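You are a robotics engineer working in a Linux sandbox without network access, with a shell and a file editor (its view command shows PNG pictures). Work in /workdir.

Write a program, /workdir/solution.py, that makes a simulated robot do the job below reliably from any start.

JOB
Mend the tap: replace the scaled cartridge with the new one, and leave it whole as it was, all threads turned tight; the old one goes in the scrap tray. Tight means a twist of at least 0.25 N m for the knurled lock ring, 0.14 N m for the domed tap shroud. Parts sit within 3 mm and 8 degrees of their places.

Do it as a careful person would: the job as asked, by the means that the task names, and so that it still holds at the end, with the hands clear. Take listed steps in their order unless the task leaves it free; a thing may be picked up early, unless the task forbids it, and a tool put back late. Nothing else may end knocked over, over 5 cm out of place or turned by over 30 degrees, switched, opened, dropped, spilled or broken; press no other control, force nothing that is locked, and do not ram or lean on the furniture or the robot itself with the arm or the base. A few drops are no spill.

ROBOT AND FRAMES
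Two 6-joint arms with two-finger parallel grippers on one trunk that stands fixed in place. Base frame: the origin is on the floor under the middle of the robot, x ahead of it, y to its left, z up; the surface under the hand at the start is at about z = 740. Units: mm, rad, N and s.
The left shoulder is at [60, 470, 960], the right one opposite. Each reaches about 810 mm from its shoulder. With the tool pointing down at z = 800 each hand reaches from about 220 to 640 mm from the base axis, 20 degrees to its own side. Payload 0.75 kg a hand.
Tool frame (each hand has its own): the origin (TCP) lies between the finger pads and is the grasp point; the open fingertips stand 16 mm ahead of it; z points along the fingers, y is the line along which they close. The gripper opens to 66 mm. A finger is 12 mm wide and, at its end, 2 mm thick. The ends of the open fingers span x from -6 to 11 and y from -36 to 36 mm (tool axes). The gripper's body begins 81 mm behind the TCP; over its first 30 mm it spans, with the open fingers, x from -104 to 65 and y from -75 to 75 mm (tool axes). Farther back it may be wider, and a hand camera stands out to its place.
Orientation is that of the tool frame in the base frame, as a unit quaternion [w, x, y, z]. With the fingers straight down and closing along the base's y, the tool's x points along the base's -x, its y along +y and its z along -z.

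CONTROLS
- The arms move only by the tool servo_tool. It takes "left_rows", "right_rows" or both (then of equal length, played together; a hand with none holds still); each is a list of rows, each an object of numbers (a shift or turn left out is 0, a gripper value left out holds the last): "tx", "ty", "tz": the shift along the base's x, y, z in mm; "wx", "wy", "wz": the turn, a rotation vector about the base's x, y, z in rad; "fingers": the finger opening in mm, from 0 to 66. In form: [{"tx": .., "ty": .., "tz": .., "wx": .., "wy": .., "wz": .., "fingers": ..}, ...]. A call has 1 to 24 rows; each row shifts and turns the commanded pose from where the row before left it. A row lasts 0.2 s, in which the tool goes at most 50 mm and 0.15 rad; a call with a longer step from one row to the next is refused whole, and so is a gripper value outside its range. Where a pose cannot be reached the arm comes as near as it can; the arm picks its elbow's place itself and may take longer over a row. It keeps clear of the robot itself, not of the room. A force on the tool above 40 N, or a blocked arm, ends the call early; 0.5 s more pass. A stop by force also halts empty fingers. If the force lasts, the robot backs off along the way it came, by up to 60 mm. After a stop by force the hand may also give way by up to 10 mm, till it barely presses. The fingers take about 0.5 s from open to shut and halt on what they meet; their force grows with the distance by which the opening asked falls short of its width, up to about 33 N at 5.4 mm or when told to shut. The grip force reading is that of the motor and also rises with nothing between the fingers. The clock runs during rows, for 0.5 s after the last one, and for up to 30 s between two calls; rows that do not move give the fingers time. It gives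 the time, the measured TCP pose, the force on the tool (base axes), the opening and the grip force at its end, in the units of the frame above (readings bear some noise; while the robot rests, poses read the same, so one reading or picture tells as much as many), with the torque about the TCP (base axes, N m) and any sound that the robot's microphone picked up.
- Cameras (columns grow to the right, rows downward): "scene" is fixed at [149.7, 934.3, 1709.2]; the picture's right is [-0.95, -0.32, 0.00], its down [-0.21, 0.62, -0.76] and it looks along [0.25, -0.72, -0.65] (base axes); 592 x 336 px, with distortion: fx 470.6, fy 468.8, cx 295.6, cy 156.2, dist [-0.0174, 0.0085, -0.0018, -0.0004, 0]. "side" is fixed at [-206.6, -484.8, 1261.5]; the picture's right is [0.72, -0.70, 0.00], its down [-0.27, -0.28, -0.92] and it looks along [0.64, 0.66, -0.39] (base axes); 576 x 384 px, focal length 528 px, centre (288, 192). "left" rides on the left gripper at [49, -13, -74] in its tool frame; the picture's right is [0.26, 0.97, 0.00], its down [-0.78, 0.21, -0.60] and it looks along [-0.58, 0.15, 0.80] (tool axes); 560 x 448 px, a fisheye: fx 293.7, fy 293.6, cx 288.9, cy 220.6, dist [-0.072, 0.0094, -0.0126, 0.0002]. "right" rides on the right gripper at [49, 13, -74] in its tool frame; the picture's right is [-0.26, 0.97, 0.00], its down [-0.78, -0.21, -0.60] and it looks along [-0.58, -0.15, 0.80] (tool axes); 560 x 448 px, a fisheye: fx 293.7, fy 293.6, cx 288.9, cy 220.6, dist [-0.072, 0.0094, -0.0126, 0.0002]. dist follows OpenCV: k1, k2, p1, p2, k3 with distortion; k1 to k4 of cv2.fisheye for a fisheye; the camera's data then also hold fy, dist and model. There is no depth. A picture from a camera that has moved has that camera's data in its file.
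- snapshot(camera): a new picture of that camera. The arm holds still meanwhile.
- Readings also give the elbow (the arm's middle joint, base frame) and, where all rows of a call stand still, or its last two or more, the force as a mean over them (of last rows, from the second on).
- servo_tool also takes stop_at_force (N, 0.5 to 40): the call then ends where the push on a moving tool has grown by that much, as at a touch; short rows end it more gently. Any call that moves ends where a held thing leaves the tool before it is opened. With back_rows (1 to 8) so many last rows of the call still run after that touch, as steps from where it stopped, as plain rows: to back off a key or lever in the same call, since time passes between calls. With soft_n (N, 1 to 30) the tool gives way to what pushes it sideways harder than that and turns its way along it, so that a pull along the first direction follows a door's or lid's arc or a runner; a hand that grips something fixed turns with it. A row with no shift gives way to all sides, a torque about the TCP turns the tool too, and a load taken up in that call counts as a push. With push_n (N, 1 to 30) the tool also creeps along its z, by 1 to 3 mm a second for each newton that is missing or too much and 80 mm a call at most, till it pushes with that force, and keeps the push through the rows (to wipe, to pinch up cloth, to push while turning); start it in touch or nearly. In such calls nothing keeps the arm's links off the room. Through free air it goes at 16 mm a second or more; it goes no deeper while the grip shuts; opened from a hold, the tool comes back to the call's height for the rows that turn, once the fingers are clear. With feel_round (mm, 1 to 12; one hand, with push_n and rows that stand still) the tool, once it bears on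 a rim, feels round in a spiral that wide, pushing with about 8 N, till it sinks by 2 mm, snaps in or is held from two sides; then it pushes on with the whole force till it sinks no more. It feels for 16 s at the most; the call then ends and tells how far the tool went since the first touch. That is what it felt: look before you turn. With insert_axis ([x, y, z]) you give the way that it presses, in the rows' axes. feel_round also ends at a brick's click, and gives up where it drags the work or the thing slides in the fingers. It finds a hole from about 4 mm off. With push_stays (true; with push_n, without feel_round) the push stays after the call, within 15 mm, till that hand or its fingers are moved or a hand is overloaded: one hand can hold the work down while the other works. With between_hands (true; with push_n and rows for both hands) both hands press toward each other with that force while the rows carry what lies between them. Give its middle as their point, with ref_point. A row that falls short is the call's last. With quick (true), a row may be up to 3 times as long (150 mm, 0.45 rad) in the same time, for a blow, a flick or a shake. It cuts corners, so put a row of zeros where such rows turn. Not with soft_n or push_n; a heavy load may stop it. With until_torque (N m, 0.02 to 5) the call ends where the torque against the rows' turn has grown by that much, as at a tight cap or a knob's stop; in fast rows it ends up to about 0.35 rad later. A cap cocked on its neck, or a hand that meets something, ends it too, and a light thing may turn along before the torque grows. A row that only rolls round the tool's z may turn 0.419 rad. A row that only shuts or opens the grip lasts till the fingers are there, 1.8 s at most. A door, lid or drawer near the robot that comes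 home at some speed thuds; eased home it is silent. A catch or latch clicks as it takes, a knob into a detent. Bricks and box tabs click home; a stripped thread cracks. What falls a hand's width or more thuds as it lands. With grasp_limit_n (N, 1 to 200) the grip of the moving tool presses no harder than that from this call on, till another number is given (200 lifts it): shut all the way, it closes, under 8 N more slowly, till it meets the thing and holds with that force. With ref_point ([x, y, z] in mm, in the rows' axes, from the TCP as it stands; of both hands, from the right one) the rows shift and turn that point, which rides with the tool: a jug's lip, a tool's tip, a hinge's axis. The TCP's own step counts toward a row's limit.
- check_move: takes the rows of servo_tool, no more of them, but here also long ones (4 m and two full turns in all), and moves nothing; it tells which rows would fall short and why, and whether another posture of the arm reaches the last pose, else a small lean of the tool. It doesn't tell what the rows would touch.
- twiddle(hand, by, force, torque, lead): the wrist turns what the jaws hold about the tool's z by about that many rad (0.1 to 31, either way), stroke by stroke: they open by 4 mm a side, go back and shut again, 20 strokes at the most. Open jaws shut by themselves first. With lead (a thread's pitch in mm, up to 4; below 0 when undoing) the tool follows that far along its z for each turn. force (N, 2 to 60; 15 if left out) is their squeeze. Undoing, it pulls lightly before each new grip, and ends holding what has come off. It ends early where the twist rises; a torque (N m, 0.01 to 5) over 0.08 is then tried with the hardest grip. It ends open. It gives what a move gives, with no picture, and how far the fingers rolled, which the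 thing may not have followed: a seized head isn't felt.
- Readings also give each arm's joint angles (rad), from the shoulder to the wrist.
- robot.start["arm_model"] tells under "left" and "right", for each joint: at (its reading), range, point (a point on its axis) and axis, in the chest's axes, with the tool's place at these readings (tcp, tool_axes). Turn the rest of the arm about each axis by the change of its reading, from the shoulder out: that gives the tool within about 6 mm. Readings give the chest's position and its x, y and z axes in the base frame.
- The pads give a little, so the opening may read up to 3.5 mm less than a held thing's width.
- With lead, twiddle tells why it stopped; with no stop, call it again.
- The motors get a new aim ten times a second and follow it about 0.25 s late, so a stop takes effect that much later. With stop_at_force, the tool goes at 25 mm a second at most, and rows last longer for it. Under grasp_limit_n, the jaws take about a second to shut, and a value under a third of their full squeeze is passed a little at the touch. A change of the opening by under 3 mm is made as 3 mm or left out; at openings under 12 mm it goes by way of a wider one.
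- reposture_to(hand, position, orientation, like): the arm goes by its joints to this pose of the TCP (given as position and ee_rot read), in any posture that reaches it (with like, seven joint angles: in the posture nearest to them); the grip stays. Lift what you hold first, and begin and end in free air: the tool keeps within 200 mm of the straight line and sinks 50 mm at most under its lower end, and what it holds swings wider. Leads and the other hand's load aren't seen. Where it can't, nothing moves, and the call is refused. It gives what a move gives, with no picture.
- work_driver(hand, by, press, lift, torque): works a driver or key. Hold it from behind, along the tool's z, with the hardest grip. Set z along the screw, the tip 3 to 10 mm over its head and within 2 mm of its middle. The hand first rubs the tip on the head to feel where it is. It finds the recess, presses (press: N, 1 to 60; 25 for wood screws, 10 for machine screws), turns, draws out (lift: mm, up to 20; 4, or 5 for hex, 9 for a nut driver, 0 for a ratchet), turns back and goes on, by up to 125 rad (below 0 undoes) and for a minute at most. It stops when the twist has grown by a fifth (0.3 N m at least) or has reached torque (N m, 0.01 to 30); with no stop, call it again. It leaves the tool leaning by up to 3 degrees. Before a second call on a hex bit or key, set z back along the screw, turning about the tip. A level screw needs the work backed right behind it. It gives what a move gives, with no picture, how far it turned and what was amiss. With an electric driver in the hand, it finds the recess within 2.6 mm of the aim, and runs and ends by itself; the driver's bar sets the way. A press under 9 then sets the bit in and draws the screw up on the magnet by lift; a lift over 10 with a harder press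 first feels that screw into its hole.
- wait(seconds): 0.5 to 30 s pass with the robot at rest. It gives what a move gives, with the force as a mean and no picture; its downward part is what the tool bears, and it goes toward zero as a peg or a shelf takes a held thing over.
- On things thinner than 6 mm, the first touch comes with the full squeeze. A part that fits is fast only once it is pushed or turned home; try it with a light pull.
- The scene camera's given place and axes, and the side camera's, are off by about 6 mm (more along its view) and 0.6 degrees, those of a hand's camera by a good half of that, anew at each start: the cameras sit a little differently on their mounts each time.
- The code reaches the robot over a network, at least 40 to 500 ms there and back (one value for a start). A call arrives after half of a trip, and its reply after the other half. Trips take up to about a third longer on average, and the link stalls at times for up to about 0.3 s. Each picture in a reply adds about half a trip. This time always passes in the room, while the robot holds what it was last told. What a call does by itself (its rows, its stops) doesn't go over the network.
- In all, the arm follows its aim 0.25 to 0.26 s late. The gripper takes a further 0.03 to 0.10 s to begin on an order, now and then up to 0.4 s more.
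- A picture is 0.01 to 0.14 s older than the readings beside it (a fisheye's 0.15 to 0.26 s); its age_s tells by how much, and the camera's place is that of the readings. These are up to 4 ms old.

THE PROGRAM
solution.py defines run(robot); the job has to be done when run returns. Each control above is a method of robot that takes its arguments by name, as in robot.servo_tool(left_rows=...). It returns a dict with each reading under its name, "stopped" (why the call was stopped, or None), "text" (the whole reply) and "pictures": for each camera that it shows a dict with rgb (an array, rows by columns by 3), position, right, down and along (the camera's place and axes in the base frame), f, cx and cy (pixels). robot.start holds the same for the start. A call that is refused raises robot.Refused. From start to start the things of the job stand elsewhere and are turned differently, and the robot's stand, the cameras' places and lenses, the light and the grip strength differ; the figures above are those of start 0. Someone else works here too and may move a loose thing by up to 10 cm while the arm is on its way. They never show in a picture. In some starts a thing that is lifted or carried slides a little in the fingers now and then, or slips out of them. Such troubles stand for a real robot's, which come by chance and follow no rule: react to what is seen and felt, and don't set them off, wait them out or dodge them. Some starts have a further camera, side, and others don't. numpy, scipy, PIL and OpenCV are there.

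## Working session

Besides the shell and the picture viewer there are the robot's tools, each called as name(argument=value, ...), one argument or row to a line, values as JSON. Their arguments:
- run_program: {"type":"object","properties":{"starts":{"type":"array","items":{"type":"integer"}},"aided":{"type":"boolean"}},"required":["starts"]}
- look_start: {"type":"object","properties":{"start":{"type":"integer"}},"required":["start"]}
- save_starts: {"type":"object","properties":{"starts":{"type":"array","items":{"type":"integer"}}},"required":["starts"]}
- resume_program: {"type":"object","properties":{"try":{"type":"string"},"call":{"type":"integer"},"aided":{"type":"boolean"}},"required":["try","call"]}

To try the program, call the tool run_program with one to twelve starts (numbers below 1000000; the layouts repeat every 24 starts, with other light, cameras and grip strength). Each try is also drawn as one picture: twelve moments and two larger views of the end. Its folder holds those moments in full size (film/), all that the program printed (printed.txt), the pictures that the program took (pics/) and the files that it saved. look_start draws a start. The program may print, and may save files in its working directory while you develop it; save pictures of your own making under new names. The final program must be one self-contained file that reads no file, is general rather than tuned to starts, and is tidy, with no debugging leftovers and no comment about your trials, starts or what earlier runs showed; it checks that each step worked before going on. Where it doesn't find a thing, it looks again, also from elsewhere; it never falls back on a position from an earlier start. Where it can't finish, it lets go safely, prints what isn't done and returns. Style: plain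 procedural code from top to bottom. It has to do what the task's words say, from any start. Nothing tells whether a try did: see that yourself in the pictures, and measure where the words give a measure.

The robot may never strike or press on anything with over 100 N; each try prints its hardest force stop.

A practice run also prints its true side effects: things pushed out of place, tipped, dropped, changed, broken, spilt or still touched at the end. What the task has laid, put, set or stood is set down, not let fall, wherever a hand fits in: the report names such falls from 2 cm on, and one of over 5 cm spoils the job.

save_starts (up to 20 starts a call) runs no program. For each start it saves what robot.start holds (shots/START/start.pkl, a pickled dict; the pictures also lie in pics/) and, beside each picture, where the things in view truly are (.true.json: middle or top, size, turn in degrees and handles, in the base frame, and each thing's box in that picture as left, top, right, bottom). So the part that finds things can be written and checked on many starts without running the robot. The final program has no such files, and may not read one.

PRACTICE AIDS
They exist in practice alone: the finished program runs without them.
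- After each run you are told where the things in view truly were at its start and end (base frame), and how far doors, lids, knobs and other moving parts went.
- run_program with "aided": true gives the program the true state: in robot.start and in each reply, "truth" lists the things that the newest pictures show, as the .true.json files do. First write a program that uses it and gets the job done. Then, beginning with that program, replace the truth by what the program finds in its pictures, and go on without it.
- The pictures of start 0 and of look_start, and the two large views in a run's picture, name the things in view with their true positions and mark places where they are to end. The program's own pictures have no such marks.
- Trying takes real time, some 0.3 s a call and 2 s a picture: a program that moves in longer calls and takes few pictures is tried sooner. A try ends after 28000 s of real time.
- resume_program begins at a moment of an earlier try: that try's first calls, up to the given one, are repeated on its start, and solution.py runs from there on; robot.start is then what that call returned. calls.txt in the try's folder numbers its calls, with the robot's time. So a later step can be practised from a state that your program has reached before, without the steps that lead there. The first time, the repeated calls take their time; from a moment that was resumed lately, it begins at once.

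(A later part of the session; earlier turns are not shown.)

View /workdir/tmp/a.png

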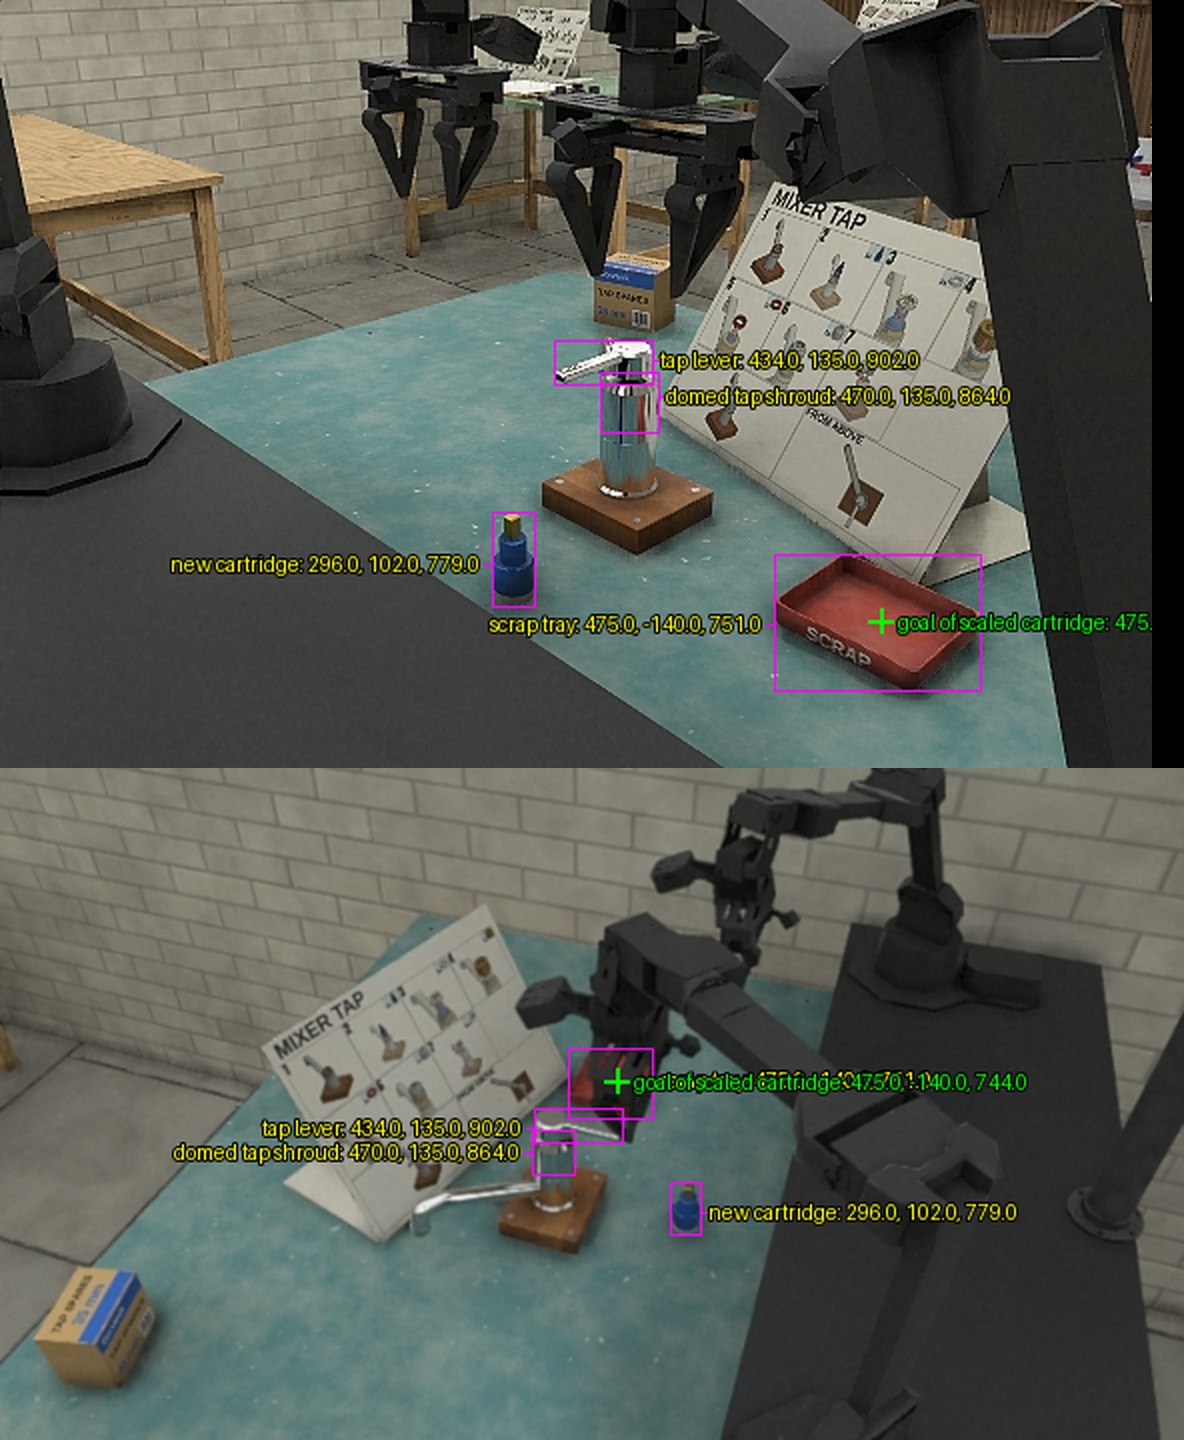

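```bash
cd /workdir && cat build.sh && wc -l src/*.py && cat src/d_room.py
```

```text
#!/bin/bash
# usage: build.sh experiment.py  (dev build);  build.sh final
cd /workdir/src; cat a_arm.py <(echo; echo) b_cam.py <(echo) bz_parts.py c_see.py c2_fit.py d_room.py e_find.py f_handle.py g_job.py > ../tmp/clean.py
cat ../tmp/clean.py dev.py <(echo) > ../tmp/sol.py
if [ "$1" = final ]; then cp ../tmp/clean.py ../solution.py; else cat ../tmp/sol.py ${1:+../$1} > ../solution.py; fi
  310 src/a_arm.py
  237 src/b_cam.py
  110 src/bz_parts.py
   94 src/c2_fit.py
  124 src/c_see.py
  111 src/d_room.py
  127 src/dev.py
  126 src/e_find.py
  197 src/f_handle.py
  365 src/g_job.py
 1801 total
# ---------------------------------------------------------------- room to move
SPOUT = 0.87          # the spout's bearing in the tap's frame
HOME = {"left": at((330, 400), 1040), "right": at((300, -300), 1040)}


def obstacles(without=None):
    """Upright posts that stand for the things round the arms: x, y, radius and top."""
    posts = [(*S.axis, 28, 858)] + [(150, y, 55, 835) for y in range(-600, 601, 40)]
    posts += [(*S.axis + d * heading(S.yaw + SPOUT)[:2], 14, min(864, 814 + 0.36 * d)) for d in range(40, 200, 15)]
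    block = product(np.linspace(-44, 44, 7), np.linspace(-54, 54, 8))
    posts += [(*S.axis + about_z(S.yaw)[:2, :2] @ point, 12, BLOCK_TOP) for point in block]
    if S.tray:
        rim = [(x, y) for x in range(-60, 61, 10) for y in range(-50, 51, 10) if abs(x) == 60 or abs(y) == 50]
        posts += [(*S.tray[0] + about_z(S.tray[1])[:2, :2] @ point, 7, TRAY_RIM) for point in rim]
    for part in PARTS:
        if part is not without and part.place not in ("hand", "lost"):
            posts += [(x, y, 3, z) for x, y, z in part.p + part.hull @ part.R.T]
    return np.array(posts)


def finger_tips(opening):
    return np.array([(PAD_X + x, y * opening / 2, TIP) for x in (-6, 6) for y in (-1, 1)])


def hand_points(opening):
    """Points on the fingers, the gripper's body, its camera and the wrist, in the tool's frame."""
    fingers = [(PAD_X + x * (6 + 0.2 * back), side * (opening / 2 + y * (3 + 0.42 * back)), TIP - back)
               for back in range(0, 100, 12) for side in (-1, 1) for x in (-1, 1) for y in (0, 1)]
    body = [(x, y, -81) for x in (-104, -70, -35, 0, 35, 65) for y in (-75, -37, 0, 37, 75)]
    camera = [(x, y, -60) for x in (40, 65) for y in (-25, 0, 25)]
    wrist = [circle(55, z, np.arange(8) * np.pi / 4) for z in (-130, -170, -210)]
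    return np.vstack([fingers, body, camera, *wrist])


def room(points, posts):
    """The least distance from any of these points to the posts."""
    sideways = np.hypot(points[:, :1] - posts[:, 0], points[:, 1:2] - posts[:, 1]) - posts[:, 2]
    above = points[:, 2:] - posts[:, 3]
    return np.where((sideways > 0) & (above > 0), np.hypot(sideways, above), np.maximum(sideways, above)).min()


def awkwardness(hand, p, R, points, posts):
    """What speaks against a pose at which the hand has these points; infinite if there is no room or no reach."""
    cost = strain(hand, p, R) if stretch(hand, p, R) < REACH - 12 else np.inf
    if np.isfinite(cost):
        placed = p + points @ R.T
        space = min(room(placed, posts), 3 * (placed[points[:, 2] < -50, 2].min() - TABLE - 6))
        cost += 0.1 * max(0, 20 - space) + strain(hand, *within_reach(hand, p + UP * 110, R)) if space > 1.5 else np.inf
    return cost


def free_spot(hands, near, radius, without):
    """The place on the bare table, in easy reach of these hands and with this much room, nearest to a point."""
    bare = cv2.morphologyEx((S.chart[1] > 0).astype(np.uint8), cv2.MORPH_CLOSE, np.ones((15, 15)))
    margin = cv2.distanceTransform(np.pad(bare, 1), cv2.DIST_L2, 5)[1:-1, 1:-1]
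    posts = obstacles(without)
    tall = posts[posts[:, 3] > 820]
    spots = [xy for xy in np.argwhere(margin[::10, ::10] > 35) * 10 + CHART_ORIGIN
             if 270 < apart(xy, S.shoulder[hands[0]]) < 570 and apart(xy, S.shoulder[hands[-1]]) < 640]
    for share in (1.0, 0.8, 0.6):
        for xy in sorted(spots, key=lambda xy: apart(xy, near)):
            if room(at(xy, TABLE)[None], posts) > share * radius and room(at(xy, TABLE)[None], tall) > share * 105:
                return at(xy, TABLE)
    raise Trouble("there is no free place on the table")


def parking_spot(part):
    return free_spot(["left"], *(((450, 560), 120) if part is LEVER else ((380, 300), 75)), part)


def staging_spot(part):
    """A free place that both hands reach."""
    return free_spot(HANDS, (350, 0), 100 if part is LEVER else 60, part)


def clear_height(hand, p, R, posts):
    """The least height of the TCP at which hand and load pass well over all that is or may be near this pose."""
    points, part = hand_points(width_of(hand)) @ R.T, S.load[hand]
    if part is not None:
        points = np.vstack([points, (part.held[0] + part.hull @ part.held[1].T) @ R.T - UP * 12])
    near = np.hypot(p[0] + points[:, :1] - posts[:, 0], p[1] + points[:, 1:2] - posts[:, 1]) < posts[:, 2] + 25
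    return (np.maximum((near * posts[:, 3]).max(1), TABLE + NEW.height) - points[:, 2]).max() + 13


def travel(hand, p, R):
    """Go to a pose: straight up, across as high as the things on the way call for, and straight down."""
    posts, poses = obstacles(), [tool(hand), *way(hand, p, R, 28)]
    heights = np.array([max(here[2], clear_height(hand, here, axes, posts)) for here, axes in poses])
    for first, last in combinations(range(len(poses)), 2):
        slope = np.linspace(heights[first], heights[last], last + 1 - first)
        heights[first:last + 1] = np.maximum(heights[first:last + 1], slope)
    if heights[0] > poses[0][0][2] + 2:
        move(hand, at(poses[0][0], heights[0]), step=25)
    trace(hand, [(at(here, z), axes) for (here, axes), z in zip(poses[1:], heights[1:])])
    if heights[-1] > p[2] + 2:
        move(hand, p, R, step=25)


def stow(hand):
    if apart(tool(hand)[0], HOME[hand]) > 20:
        move(hand, tool(hand)[0] + UP * max(0, 870 - tool(hand)[0][2]))
        travel(hand, HOME[hand], hand_axes(hand, HOME[hand]))


def use(hand):
    """Let one hand work, while the other waits out of its way."""
    if hand != S.working:
        stow(S.working)
        S.working = hand
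```

```bash
cd /workdir && cat src/e_find.py src/f_handle.py
```

```text
# ---------------------------------------------------------------- keeping track of the parts
LOOKOUTS = {          # x, y and roll of the hand for pictures that cover the table
    "left": [(400, 120, 0.3), (430, 130, 2.4), (420, 250, -1.2), (400, 450, 0.0), (450, 500, 1.6), (450, 450, -2.6)],
    "right": [(400, -100, -0.3), (430, -150, -2.4), (400, -350, 0.0), (430, -350, 2.4)]}


def convincing(part, fit):
    return fit.edges > 0.28 and fit.colour > part.least_colour


def spin_spread(part):
    return 0.05 if len(part.boxes) else 1e-4


def locate(part, views, reach=12):
    """Measure anew where a resting part is. Tells whether it is still about there."""
    upright = tilt_of(part.R) < 0.01
    spread = [1.5, 1.5, 1e-3, 1e-4, 1e-4, spin_spread(part)] if upright else [1.5, 1.5, 0.7, 0.03, 0.03, 0.05]
    fit = best_fit(part, views, [(part.p + grid(reach, reach, 0), part.R)], spread)
    if convincing(part, fit):
        part.p, part.R = fit.p, fit.R
    return convincing(part, fit)


def inspect(target, distance):
    """Pictures of a point from three sides, by the hand that gets there better."""
    hand = min(HANDS, key=lambda hand: max(580, apart(target, S.shoulder[hand])))
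    target = target + heading(outward(hand, target)) * max(0, 260 - apart(target, S.shoulder[hand]))
    use(hand)
    set_fingers(hand, OPEN)
    posts, views = obstacles(), []
    for roll in (-2.1, 0.0, 2.1) if SIDE[hand] * joints(hand)[5] >= 0 else (2.1, 0.0, -2.1):
        p, R = within_reach(hand, target + UP * distance, hand_axes(hand, target, roll), UP * distance)
        p[2] = max(p[2], clear_height(hand, p, R, posts))
        if np.isfinite(strain(hand, *within_reach(hand, p, R))):
            travel(hand, p, R)
            views.append(look(hand))
    return views


def fit_spin(part, views, fit):
    """Find how a cartridge is turned: its square stem tells it finely, its lug which quarter it is."""
    guesses = [([fit.p], fit.R @ about_z(spin)) for spin in np.arange(0, np.pi / 2, 0.1)]
    fit = best_fit(part, views, guesses, [0.7, 0.7, 0.7, 0.02, 0.02, 0.06], fit.R, keep=2)
    quarters = [fit.R @ about_z(k * np.pi / 2) for k in range(4)]
    fit.R = max(quarters, key=lambda R: evidence(part, views, fit.p, R, 1)[0, 0])
    return fit


def found_near(part, xy, reach=24):
    """Look closely whether a part rests near a point, and note how. A picture in which it is hidden is left out."""
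    views = inspect(at(xy, TABLE + 15), 95)
    if not views:
        return False
    fit = fit_resting(part, views, xy, reach + 25 * (part is LEVER))
    shown = [evidence(part, [view], fit.p, fit.R, 1).sum() for view in views]
    if min(shown) < 0.5 * np.median(shown):
        views.pop(np.argmin(shown))
        fit = fit_resting(part, views, middle_of(part, fit.p, fit.R), 9)
    if part in (OLD, NEW):
        fit = fit_spin(part, views, fit)
    if not convincing(part, fit):
        return False
    if part in (WASHER, LIMIT) and fit.R[2, 2] < 0:
        fit.p, fit.R = fit.p + fit.R[:, 2] * part.height, fit.R @ turn([np.pi, 0, 0])
    floor = floor_under(fit.p)
    if tilt_of(fit.R) < 0.08 and abs(fit.p[2] - floor) < 3:
        fit.p, fit.R = at(middle_of(part, fit.p, fit.R), floor), about_z(bearing(fit.R[:, 0]))
    part.p, part.R, part.place = fit.p, fit.R, "table"
    return True


def found_on_tap(part):
    """Look closely whether a part is on the tap, straight or caught askew, and note how."""
    views, facing = inspect(at(S.axis, part.entry + part.height), 45), about_z(S.yaw + np.pi)
    if not views:
        return False
    heights = at(S.axis, part.seat) + np.outer(np.arange(0, 908 - part.seat, 1.5), UP)
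    spins = np.arange(-np.pi, np.pi, 0.1) if part is LEVER else np.arange(-0.8, 0.8, 0.1) if part in (OLD, NEW) else [0]
    straight = best_fit(part, views, [(heights, about_z(spin) @ facing) for spin in spins],
                        [0.7, 0.7, 1.2, 0.012, 0.012, spin_spread(part)], keep=2)
    places = (heights[:, None] + grid(4, 4, 0, 4)).reshape(-1, 3)
    guesses = [(places, turn(heading(angle) * tilt) @ straight.R)
               for tilt in (0.2, 0.4) for angle in np.arange(0, 6.2, np.pi / 4)]
    askew = best_fit(part, views, guesses, [1, 1, 1.5, 0.05, 0.05, spin_spread(part)])
    fit = askew if askew.edges > straight.edges + 0.05 else straight
    if convincing(part, fit):
        part.p, part.R, part.place = fit.p, fit.R, "tap"
    return convincing(part, fit)


def sightings(part, views, last):
    """The places at which pictures from above show a patch of a part's colour, the likeliest first."""
    centre, half, grain = np.array([450, 100]), 700, 4
    shares = [colour_plan(views, part.colour, centre, TABLE + z, half, grain) for z in (6, 22, 40)]
    score = np.max([ring_mean(share ** 2, 0, 20, grain) - ring_mean(share, 50, 70, grain) for share in shares], 0)
    cells = np.argwhere((score > 0.04) & (score == cv2.dilate(score, np.ones((13, 13)))))
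    posts, found = obstacles(part), []
    for cell in cells:
        xy = cell * grain + centre - half
        if xy[0] > 200 and min(apart(xy, S.shoulder[hand]) for hand in HANDS) < 740:
            known = room(at(xy, TABLE)[None], posts) < 8 or floor_under(xy) > TABLE
            found.append((score[tuple(cell)] * (0.15 if known else 1) * np.exp(-apart(xy, last) / 500), xy))
    return [xy for _, xy in sorted(found, key=lambda sighting: -sighting[0])]


def search(part):
    """Find a part that is not where it was: on the tap, near its last place, or anywhere on the table."""
    last, part.place, views, tried = middle_of(part, part.p, part.R), "lost", [], []
    if found_on_tap(part) if apart(last, S.axis) < 50 else last[2] < 830 and found_near(part, last):
        return
    for hand in HANDS:
        use(hand)
        set_fingers(hand, OPEN)
        move(hand, at(tool(hand)[0], max(880, tool(hand)[0][2])))
        for x, y, roll in LOOKOUTS[hand]:
            travel(hand, at((x, y), 1020), hand_axes(hand, (x, y), roll))
            views.append(look(hand))
        for xy in [xy for xy in sightings(part, views, last) if all(apart(xy, other) > 15 for other in tried)][:4]:
            tried.append(xy)
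            if found_near(part, xy):
                return
    if not found_on_tap(part):
        raise Trouble("the %s cannot be found" % part.name)


# ---------------------------------------------------------------- handling parts
LEANS = (0.0, 0.2, -0.2, 0.35, -0.35, 0.5, -0.5, 0.6, -0.6, 0.7, -0.7, 0.8, 0.9)


def holds(part):
    """Where a resting part can be gripped: a point and a line of closing in its frame, the opening, and a cost."""
    if part is not LEVER:
        level = bearing(part.R[2]) + np.pi / 2
        return [(UP * part.hold, heading(level + angle), part.width, 0) for angle in np.arange(0, 6.2, np.pi / 16)]
    best = np.pi / 2 if tilt_of(part.R) < 1.0 else 0.87
    ways = [(UP * part.hold, heading(side * angle), part.width, 3 * abs(angle - best))
            for angle in (0.87, 1.2, np.pi / 2) for side in (-1, 1)]
    ways += [(np.array([45, 0, 18]), UP, 7.0, 0), (np.array([70, 0, 18]), UP, 7.0, 3), (UP * 12.5, UP, 23.5, 2)]
    ways += [(np.array([x, 0, 18]), heading(np.pi / 2), 12.0, cost) for x, cost in ((45, 3), (70, 5))]
    return [(point, side * line, width, cost) for point, line, width, cost in ways for side in (-1, 1)]


def opening_for(width):
    return min(OPEN, width + 22)


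def grip_pose(part, point, R):
    """Where the TCP has to be to grip a part at this point of it, without the fingertips reaching below the part."""
    p = part.p + part.R @ point - R @ [0 if part.pitch else PAD_X - 1, 0, TIP - 8]
    lowest = part.p[2] + (part.hull @ part.R[2]).min() + part.margin
    return p + UP * max(0, lowest - p[2] - (finger_tips(OPEN) @ R[2]).min())


def grip_axes(part, line, lean):
    y = part.R @ line
    z = turn(-y * lean) @ unit(y * y[2] - UP)
    return np.array([np.cross(y, z), y, z]).T


def grips(hand, part, lean):
    """The ways in which a hand can grip a resting part at this lean, the best first."""
    posts, found = obstacles(part), []
    for point, line, width, cost in holds(part):
        R = grip_axes(part, line, lean)
        p = grip_pose(part, point, R)
        if abs(R[2, 1]) < 0.5:
            cost += awkwardness(hand, p, R, hand_points(opening_for(width)), posts) + abs(lean) + 5 * abs(R[2, 1])
            found.append(SimpleNamespace(cost=cost, hand=hand, point=point, line=line, width=width, lean=lean,
                                         held=((part.p - p) @ R, R.T @ part.R)))
    return sorted((grip for grip in found if np.isfinite(grip.cost)), key=lambda grip: grip.cost)


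def best_placing(hand, part, held, width, goal, least=np.inf):
    """The best pose from which a hand can leave its load at a goal (upright, lying or upside down), or None."""
    offset, axes = held
    hull, posts = offset + part.hull @ axes.T, obstacles(part)
    points, middle = np.vstack([hand_points(opening_for(width)), hull]), middle_of(part, offset, axes)
    swing, best = unit(np.cross(UP, axes[:, 2])), None
    for lying, tipping in ((0, part.tipping), (1, 0.25), (2, 0)):
        angle = np.arccos(np.clip(-axes[2, 2], -1, 1)) - lying * np.pi / 2
        for tilt in np.arange(0, tipping + 0.01, 0.05):
            lean = angle - np.sign(angle) * tilt
            level = DOWN @ turn(swing * lean)
            depth = -min((hull @ level[2]).min(), (finger_tips(opening_for(width)) @ level[2]).min() - 0.5)
            base = 8 * lying + 4 * tilt + abs(lean)
            if abs(lean) > 0.92 or base > least or lying == 1 and depth + middle @ level[2] > part.radius + 10:
                continue
            for roll in np.arange(-2.8, 2.9, 0.2):
                R = about_z(outward(hand, goal) + roll) @ level
                p = at(goal - R @ middle, goal[2] + depth)
                cost = base + lying * abs(R @ axes[:, 2] @ heading(outward(hand, goal)))
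                cost += awkwardness(hand, p, R, points, posts) if cost < least else 0
                if cost < least:
                    least, best = cost, SimpleNamespace(cost=cost, p=p, R=R)
    return best


def close_on(hand, part, width):
    """Grip a part and note how it lies in the hand."""
    part.gripped = set_fingers(hand, 0, grasp_limit_n=part.squeeze)
    if abs(part.gripped - width) > 2.5:
        let_go(hand, width)
        raise Trouble("the fingers did not close on the %s" % part.name)
    p, R = tool(hand)
    part.held = ((part.p - p) @ R, R.T @ part.R)


def let_go(hand, width):
    relax(hand)
    set_fingers(hand, opening_for(width))
    S.load[hand] = None


def in_hand(hand):
    """Check that a hand still has its load, and note where that is. A cartridge that slides is caught by its stem."""
    part, width = S.load[hand], width_of(hand)
    if part in (OLD, NEW) and 7 < width < 15 < part.gripped:
        part.held, part.gripped = (part.held[0] - part.held[1][:, 2] * 21, part.held[1]), width
    if abs(width - part.gripped) > 3:
        raise Trouble("the %s has slipped" % part.name)
    p, R = tool(hand)
    part.p, part.R = p + R @ part.held[0], R @ part.held[1]
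    return part.p


def made_out(fit):
    return fit.edges > 0.25


def see_load(hand):
    """Measure how the load lies in the hand. A slide is believed only if it explains the picture clearly better."""
    part, view = S.load[hand], look(hand)
    middle, (p, R) = middle_of(part, in_hand(hand), part.R), tool(hand)
    loose = [1.5, 0.6, 1.5, 0.015, 0.06, spin_spread(part)]
    pitched = [turn(R[:, 1] * pitch) @ part.R for pitch in np.arange(-0.6, 0.61, 0.15)]
    guesses = [(middle - axes[:, 2] * part.height / 2 + grid(8, 0, 14) @ R.T, axes) for axes in pitched]
    fit = refine(part, [view], part.p, part.R, [0.8, 0.6, 0.5, 0.01, 0.02, spin_spread(part)], R)
    for slid in refine(part, [view], part.p, part.R, loose, R), best_fit(part, [view], guesses, loose, R, keep=5):
        fit = slid if slid.edges > fit.edges + 0.025 else fit
    if made_out(fit):
        part.held = ((fit.p - p) @ R, R.T @ fit.R)
        in_hand(hand)


def clear_of(part, p, R):
    """The place back along the tool's z at which the fingertips are clear of a part."""
    return p + R[:, 2] * (((part.p + part.hull @ part.R.T - p) @ R[:, 2]).min() - TIP - 18)


def pick_up(part, grip):
    hand = grip.hand
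    use(hand)
    R = grip_axes(part, grip.line, grip.lean)
    travel(hand, clear_of(part, grip_pose(part, grip.point, R), R), R)
    set_fingers(hand, opening_for(grip.width))
    if not locate(part, [look(hand)]):
        raise Trouble("the %s is not where it was" % part.name)
    R = grip_axes(part, grip.line, grip.lean)
    p = grip_pose(part, grip.point, R)
    above = clear_of(part, p, R) + R[:, 2] * 8
    move(hand, above, R)
    trim(hand, above, R, across=1.5, along=3, angle=0.03)
    move(hand, p - R[:, 2] * 3, R, step=8)
    trim(hand, p, R)
    close_on(hand, part, grip.width)
    part.place, S.load[hand] = "hand", part


def placing_of(hand, goal):
    part = S.load[hand]
    placing = best_placing(hand, part, part.held, part.gripped, goal)
    if not placing:
        raise Trouble("the %s cannot be put down there" % part.name)
    return placing


def set_down(hand, goal):
    """Lower the load till it rests at a goal, let go, and see how it has come to rest."""
    part = S.load[hand]
    placing = placing_of(hand, goal)
    travel(hand, placing.p + UP * 25, placing.R)
    see_load(hand)
    placing = placing_of(hand, goal)
    p, R = placing.p, placing.R
    if np.linalg.norm(turn_vector(R @ tool(hand)[1].T)) > 0.3:
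        travel(hand, p + UP * 25, R)
    move(hand, p + UP * 10, R, step=8)
    trim(hand, p + UP * 8, R, across=2, along=2, angle=0.03)
    for push in (1, 3, 5, 7):
        before = in_hand(hand)[2]
        move(hand, p - UP * push, R, step=3, rest=2, free=False)
        if before - in_hand(hand)[2] < 0.4 or tool(hand)[0][2] < p[2] + 0.6:
            break
    if tool(hand)[0][2] > p[2] + 6:
        raise Trouble("something is in the way of the %s" % part.name)
    let_go(hand, part.gripped)
    part.place = "table"
    move(hand, clear_of(part, p, R), R, step=12)
    stands = tilt_of(part.R) < 0.08
    if stands:
        part.p, part.R = at(part.p, goal[2]), about_z(bearing(part.R[:, 0]))
    if not (stands and locate(part, [look(hand)])):
        search(part)


def ferry(part, goals):
    """Carry a resting part to the first of these goals that can be reached, turning it as far upright as may be."""
    least, choice = np.inf, None
    for hand, lean in product(HANDS, LEANS):
        for grip, (rank, goal) in product(grips(hand, part, lean)[:4 if part is LEVER else 2], enumerate(goals)):
            cost = grip.cost + 4 * rank
            if cost < least and apart(goal, S.shoulder[hand]) < 740:
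                placing = best_placing(hand, part, grip.held, grip.width, goal, least - cost)
                if placing:
                    least, choice = cost + placing.cost, (grip, goal)
    if not choice:
        raise Trouble("no hand can take hold of the %s" % part.name)
    grip, goal = choice
    pick_up(part, grip)
    set_down(grip.hand, goal)
```

```bash
cd /workdir && cat src/g_job.py
```

```text
# ---------------------------------------------------------------- work at the tap, all with the left hand
STROKE = 2.4          # the wrist rolls this far to either side when it turns a thread
TIGHT = {LOCK.name: 0.42, SHROUD.name: 0.32}     # N m beyond the wrist's own friction


def roll_left():
    """How far the left hand is rolled out of the plane of its arm."""
    return joints("left")[5]


def pose_for(part, z, axes):
    """The pose of the tool at which the held part is on the tap's axis, at this height and with these axes."""
    R = axes @ part.held[1].T
    return at(S.axis, z) - R @ part.held[0], R


def reach_onto_tap(part, R):
    """Bring the open fingers round a part that is on the tap."""
    use("left")
    part.p, part.R = at(S.axis, part.p[2]), about_z(bearing(part.R[:, 0]))
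    p = grip_pose(part, UP * part.hold, R)
    above = at(p, max(935, clear_of(part, p, R)[2]))
    travel("left", above, R)
    set_fingers("left", opening_for(part.width))
    trim("left", above, R, across=1.5, along=3, angle=0.03)
    move("left", p + UP * 2, R, step=12)


def grip_on_tap(part, R):
    trim("left", grip_pose(part, UP * part.hold, R), R)
    close_on("left", part, part.width)


def unscrew(part):
    """Turn a part anticlockwise, stroke by stroke and under a light pull, till it follows the pull."""
    R = hand_axes("left", S.axis, -STROKE)
    reach_onto_tap(part, R)
    for _ in range(8):
        grip_on_tap(part, R)
        p = tool("left")[0]
        move("left", p + UP * 7, step=4, rest=2, free=False)
        spin("left", 2 * STROKE, rest=2)
        if tool("left")[0][2] > p[2] + 2.5:
            move("left", p + UP * 16, step=4, rest=2, free=False)
            if tool("left")[0][2] > p[2] + 10:
                return
        let_go("left", part.width)
        part.p[2] = min(part.p[2] + 0.76 * part.pitch, max(part.p[2], part.seat + 3 * part.pitch))
        spin("left", -2 * STROKE)
    raise Trouble("the %s does not come unscrewed" % part.name)


def draw_off(part):
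    """Draw the gripped part straight up off the tap, pulling harder step by step."""
    axes = about_z(bearing((tool("left")[1] @ part.held[1])[:, 0]))
    for lift in (12, 20, 28, 36):
        z = in_hand("left")[2]
        move("left", *pose_for(part, min(z + lift, max(z, part.entry) + lift), axes), step=4, rest=2, free=False)
        if in_hand("left")[2] > part.entry + 3:
            move("left", *pose_for(part, max(part.clear, part.p[2]), axes), step=12)
            return
    let_go("left", part.gripped)
    raise Trouble("the %s does not come off" % part.name)


def spots_for(part):
    """Where a part waits its turn. The old cartridge waits where the right hand can take it on to the tray."""
    return [staging_spot(part)] if part is OLD else [parking_spot(part), staging_spot(part)]


def take_off(part):
    if part.place != "tap":
        return
    if tilt_of(part.R) > 0.12 or apart(part.p, S.axis) > 3:
        return ferry(part, spots_for(part))
    if part.pitch:
        unscrew(part)
    else:
        R = about_z(wrap(bearing(part.R[:, 0]), np.pi) if part is LEVER else S.yaw) @ DOWN
        reach_onto_tap(part, R)
        grip_on_tap(part, R)
    part.place, S.load["left"] = "hand", part
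    draw_off(part)
    set_down("left", spots_for(part)[0])


def scrap(part):
    """Bring a part into the tray, which is looked for anew before and after each move."""
    take_off(part)
    for _ in range(4):
        see_tray()
        if lies_on(middle_of(part, part.p, part.R), *S.tray, TRAY_HALF - 12):
            return
        ferry(part, [at(S.tray[0], TRAY_FLOOR), staging_spot(part)])
    raise Trouble("the %s is not in the tray" % part.name)


def see_tray():
    use("right")
    set_fingers("right", OPEN)
    views = []
    for x, y, roll in [(380, -130, -0.4), (400, -250, 0.5), (430, 0, -1.5), *LOOKOUTS["right"]]:
        travel("right", at((x, y), 1000), hand_axes("right", (x, y), roll))
        views.append(look("right"))
        found = find_tray(views)
        if found and len(views) > 1:
            S.tray = found
            return
    raise Trouble("the scrap tray cannot be found")


def fitting_axes(part, held):
    """The axes that a held part is to have on the tap."""
    if part in (NEW, LEVER):
        return about_z(S.yaw + np.pi)
    return about_z(bearing((hand_axes("left", S.axis, 0.7) @ held[1])[:, 0]))


def fetch(part):
    """Take a part straight from above, in a way that suits the tap. If need be, first stand it upright within reach."""
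    for _ in range(5):
        if tilt_of(part.R) < 0.08 and grips("left", part, 0.0):
            if part is NEW and not found_near(part, part.p, 9):
                raise Trouble("the %s is not where it was" % part.name)
            choices = []
            for grip in grips("left", part, 0.0):
                R = fitting_axes(part, grip.held) @ grip.held[1].T
                if grip.width == part.width:
                    choices.append((grip.cost + 2 * strain("left", at(S.axis, 880), R), grip))
            cost, grip = min(choices, key=lambda choice: choice[0], default=(np.inf, None))
            if np.isfinite(cost):
                return pick_up(part, grip)
        ferry(part, spots_for(part))
    raise Trouble("the %s cannot be stood upright" % part.name)


def line_up(part, nudge):
    """Hold a part just over where it starts to fit, as it is seen to lie in the hand. Gives the pose for its seat."""
    for z, across in ((part.clear - 4, 1.5), (part.entry + 5, 0.6)):
        p, R = pose_for(part, z, fitting_axes(part, part.held))
        move("left", p, R, step=8)
        trim("left", p, R, part.held[0], across=across, along=2)
        see_load("left")
        if part.held[1][2, 2] > -np.cos(0.2):
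            raise Trouble("the %s has turned in the fingers" % part.name)
    p, R = pose_for(part, part.seat, fitting_axes(part, part.held))
    p = p + at(nudge, 0)
    trim("left", p + UP * (part.entry + 5 - part.seat), R, part.held[0], along=2)
    return p, R


def sink(part, p, R):
    """Lower a lined-up part in short steps, which never press it hard. Tells whether it went down as far as it should.

    Only the cartridge needs more: a wiggle for its lug and a growing push for its seal.
    """
    resting = 3 * part.pitch
    efforts = [(0, 0), (6, 0), (9, 0.06), (9, -0.06), (15, 0), (21, 0), (26, 0), (31, 0)]
    for force, wiggle in efforts if part is NEW else efforts[:1]:
        for _ in range(9):
            height = in_hand("left")[2] - part.seat
            bear("left", p + UP * max(height - 8, resting - 5), about_z(wiggle) @ R, force)
            if in_hand("left")[2] - part.seat > height - 1:
                break
        if not 0.7 < part.p[2] - part.seat < 18:
            break
    return part.p[2] < part.seat + resting + (6 if part is LEVER else 3)


def lower_onto_tap(part):
    travel("left", *pose_for(part, part.clear, fitting_axes(part, part.held)))
    for nudge in ((0, 0), (0, 0), (1.2, 0), (-1.2, 0), (0, 1.2), (0, -1.2)):
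        if sink(part, *line_up(part, nudge)):
            let_go("left", part.gripped)
            part.p, part.R, part.place = at(S.axis, part.seat + 3 * part.pitch), fitting_axes(part, part.held), "tap"
            return
        draw_off(part)
    raise Trouble("the %s does not go onto the tap" % part.name)


def screw_on(part):
    """Turn a part clockwise, stroke by stroke and at first under a light push, till it is tight."""
    R = hand_axes("left", S.axis, STROKE)
    turned, idle = 0.0, []
    for _ in range(8):
        spin("left", STROKE - roll_left())
        grip_on_tap(part, R)
        if turned < 7:
            move("left", tool("left")[0] - UP * 5, step=3, free=False)
        start = roll_left()
        while roll_left() > 0.3 - STROKE:
            if not spin("left", -min(1.3, roll_left() + STROKE), step=0.06, rest=2, until_torque=0.15):
                idle.append(S.reading["left_moment"][2])
                continue
            friction = np.clip(np.median(idle) if idle else 0.15, 0.05, 0.25)
            for _ in range(20):
                if S.reading["left_moment"][2] - friction > TIGHT[part.name]:
                    set_fingers("left", opening_for(part.width))
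                    return
                spin("left", -0.02 * part.pitch, step=0.02, rest=2)
        turned += start - roll_left()
        let_go("left", part.width)
        part.p[2] = max(part.seat, part.p[2] - part.pitch * (start - roll_left()) / (2 * np.pi))
    raise Trouble("the %s does not come tight" % part.name)


def press_home(part):
    """Press on the top of a part with the shut fingertips, harder and harder, till it snaps in or bears a firm push."""
    R = about_z(S.yaw) @ DOWN
    p = at(S.axis, part.seat + part.height + TIP) - R @ [PAD_X, 0, 0]
    travel("left", p + UP * 30, R)
    set_fingers("left", 0, grasp_limit_n=15)
    trim("left", p + UP * 15, R, np.array([PAD_X, 0, TIP]), across=1.0, along=3)
    move("left", p + UP * 2, R, step=4, free=False)
    for force in range(0, 37, 6):
        if S.snapped or bear("left", p, R, force):
            break
    relax("left")
    move("left", p + UP * 30, R, step=12)


def sits(part, slack=2.2):
    """Whether a part was last seen straight on the tap, the right way round and no more than this above its seat."""
    turned = abs(wrap(bearing(part.R[:, 0]) - S.yaw - np.pi)) if part in (NEW, LEVER) else 0
    return (part.place == "tap" and part.p[2] < part.seat + slack and apart(part.p, S.axis) < 2.2
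            and tilt_of(part.R) < 0.1 and turned < 0.12)


def put_on(part):
    if not sits(part, {NEW.name: 9, LEVER.name: 6}.get(part.name, 2.2 + 3 * part.pitch)):
        take_off(part)
        fetch(part)
        S.snapped = False
        lower_onto_tap(part)
    elif part.pitch:
        reach_onto_tap(part, hand_axes("left", S.axis, STROKE))
    if part.pitch:
        screw_on(part)
    move("left", clear_of(part, *tool("left")), step=15)
    if part in (NEW, LEVER):
        press_home(part)
    if not found_on_tap(part):
        raise Trouble("the %s is not on the tap" % part.name)
    if not sits(part) or part is LEVER and not S.snapped:
        take_off(part)
        raise Trouble("the %s did not sit right" % part.name)


# ---------------------------------------------------------------- the job
def survey_poses(hand, rows):
    """Poses from rows of x, y, z, roll and lean, which are mirrored for the right hand."""
    side = -SIDE[hand]
    return [(at((x, side * y), z), hand_axes(hand, (x, side * y), side * roll, lean)) for x, y, z, roll, lean in rows]


def survey_for(what, find, rounds):
    """Survey with the left hand, round after round, till a thing is found."""
    for rows in rounds:
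        survey("left", survey_poses("left", rows))
        found = find()
        if found is not None:
            return found
    raise Trouble("%s cannot be found" % what)


def measure_tap(near):
    finish_survey("left")
    return find_tap(S.views, near)


def get_bearings():
    """Measure both arms, and find the tap, the tray and the new cartridge."""
    for hand in HANDS:
        set_fingers(hand, OPEN)
    move("right", HOME["right"], hand_axes("right", HOME["right"]))
    block = survey_for("the tap", lambda: find_block(S.views), [
        [(380, 260, 1050, 0.3, 0), (380, 170, 1050, 0.3, 0), (400, 70, 1030, 0.1, 0.1), (430, 140, 1000, -0.7, 0)],
        [(420, 220, 1020, -1.5, 0), (450, 300, 1020, -0.8, 0), (400, 120, 1020, 1.2, 0)]])
    S.axis, yaw = survey_for("the tap's axis", lambda: measure_tap(block), [
        [(*block, 965, roll, 0) for roll in (-0.5, 0.7, 2.0)]
        + [(420, 330, 960, 1.0, 0), (370, 400, 880, 0, 0), (400, 440, 880, -1.2, 0.25)],
        [(400, 400, 990, 0, 0)] + [(*block, 990, roll, 0) for roll in (-2.2, -1.2, 0.1, 1.4)]])
    close = [view for view in S.views if apart(view.p, S.axis) < 100]
    shown = [evidence(LEVER, close, at(S.axis, LEVER.seat), about_z(yaw + half), 2)[0, 0] for half in (np.pi, 0)]
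    S.yaw = yaw + np.pi * np.argmax(shown)
    move("left", HOME["left"], hand_axes("left", HOME["left"]))
    survey("right", survey_poses("right", [
        (360, 170, 1040, 0.3, 0), (380, 70, 1030, 0.1, 0.1), (430, 140, 1000, -0.7, 0), (430, 120, 950, 0.8, 0),
        (440, 130, 950, 2.0, 0), (440, 110, 900, 0, 0.3), (360, 100, 880, -0.3, 0), (380, 300, 880, -1.2, 0.25)]))
    finish_survey("right")
    move("right", HOME["right"], hand_axes("right", HOME["right"]))
    for part in PARTS:
        part.p, part.R, part.place = at(S.axis, part.seat), about_z(S.yaw + np.pi), "lost" if part is NEW else "tap"
    S.tray = find_tray(S.views)
    if not S.tray:
        see_tray()
    NEW.p = at([*sightings(NEW, S.views, S.axis), S.axis][0], TABLE)
    S.views.clear()
    S.ties.clear()
    search(NEW)


def free_hand(hand):
    """Put down whatever a hand still holds, or else open it, and draw it back."""
    relax(hand)
    part, (p, R) = S.load[hand], tool(hand)
    at_tap = apart(p, S.axis) < 30 and p[2] < 975
    if part is not None and width_of(hand) > 3 and (not at_tap or abs(width_of(hand) - part.gripped) < 3):
        part.gripped = width_of(hand)
        if at_tap:
            draw_off(part)
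        set_down(hand, spots_for(part)[0] if hand == "left" else staging_spot(part))
    else:
        if part is not None:
            part.p, part.place = p + R @ part.held[0], "lost"
        let_go(hand, width_of(hand) if part is None else part.gripped)
        move(hand, p - R[:, 2] * np.clip(1000 - p[2], 0, 70), R, step=12, free=False)


def persist(step, part):
    """Do a step; after a mishap free the hand, find the part again, and go on from how things then stand."""
    trouble = None
    for _ in range(7):
        try:
            if trouble:
                free_hand(S.working)
                search(part)
            return step(part)
        except Trouble as new:
            trouble = new
            print("Trying again: %s." % trouble)
    raise trouble


def withdraw():
    """Put down what is still held and take the hand out of the way."""
    for step in (free_hand, stow):
        try:
            step(S.working)
        except Trouble as trouble:
            print("While withdrawing: %s." % trouble)


def run(robot):
    steps = [(take_off, part) for part in [*reversed(STACK), OLD]]
    steps += [(scrap, OLD)]
    steps += [(put_on, part) for part in [NEW, *STACK]]
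    begin(robot)
    try:
        get_bearings()
    except Trouble as trouble:
        print("Nothing is done: %s." % trouble)
        return
    try:
        while steps:
            persist(*steps[0])
            steps.pop(0)
        print("The tap is mended.")
    except Trouble as trouble:
        print("Giving up: %s." % trouble)
    withdraw()
    for step, part in steps:
        print("Not done: %s the %s." % (step.__name__.replace("_", " "), part.name))
```

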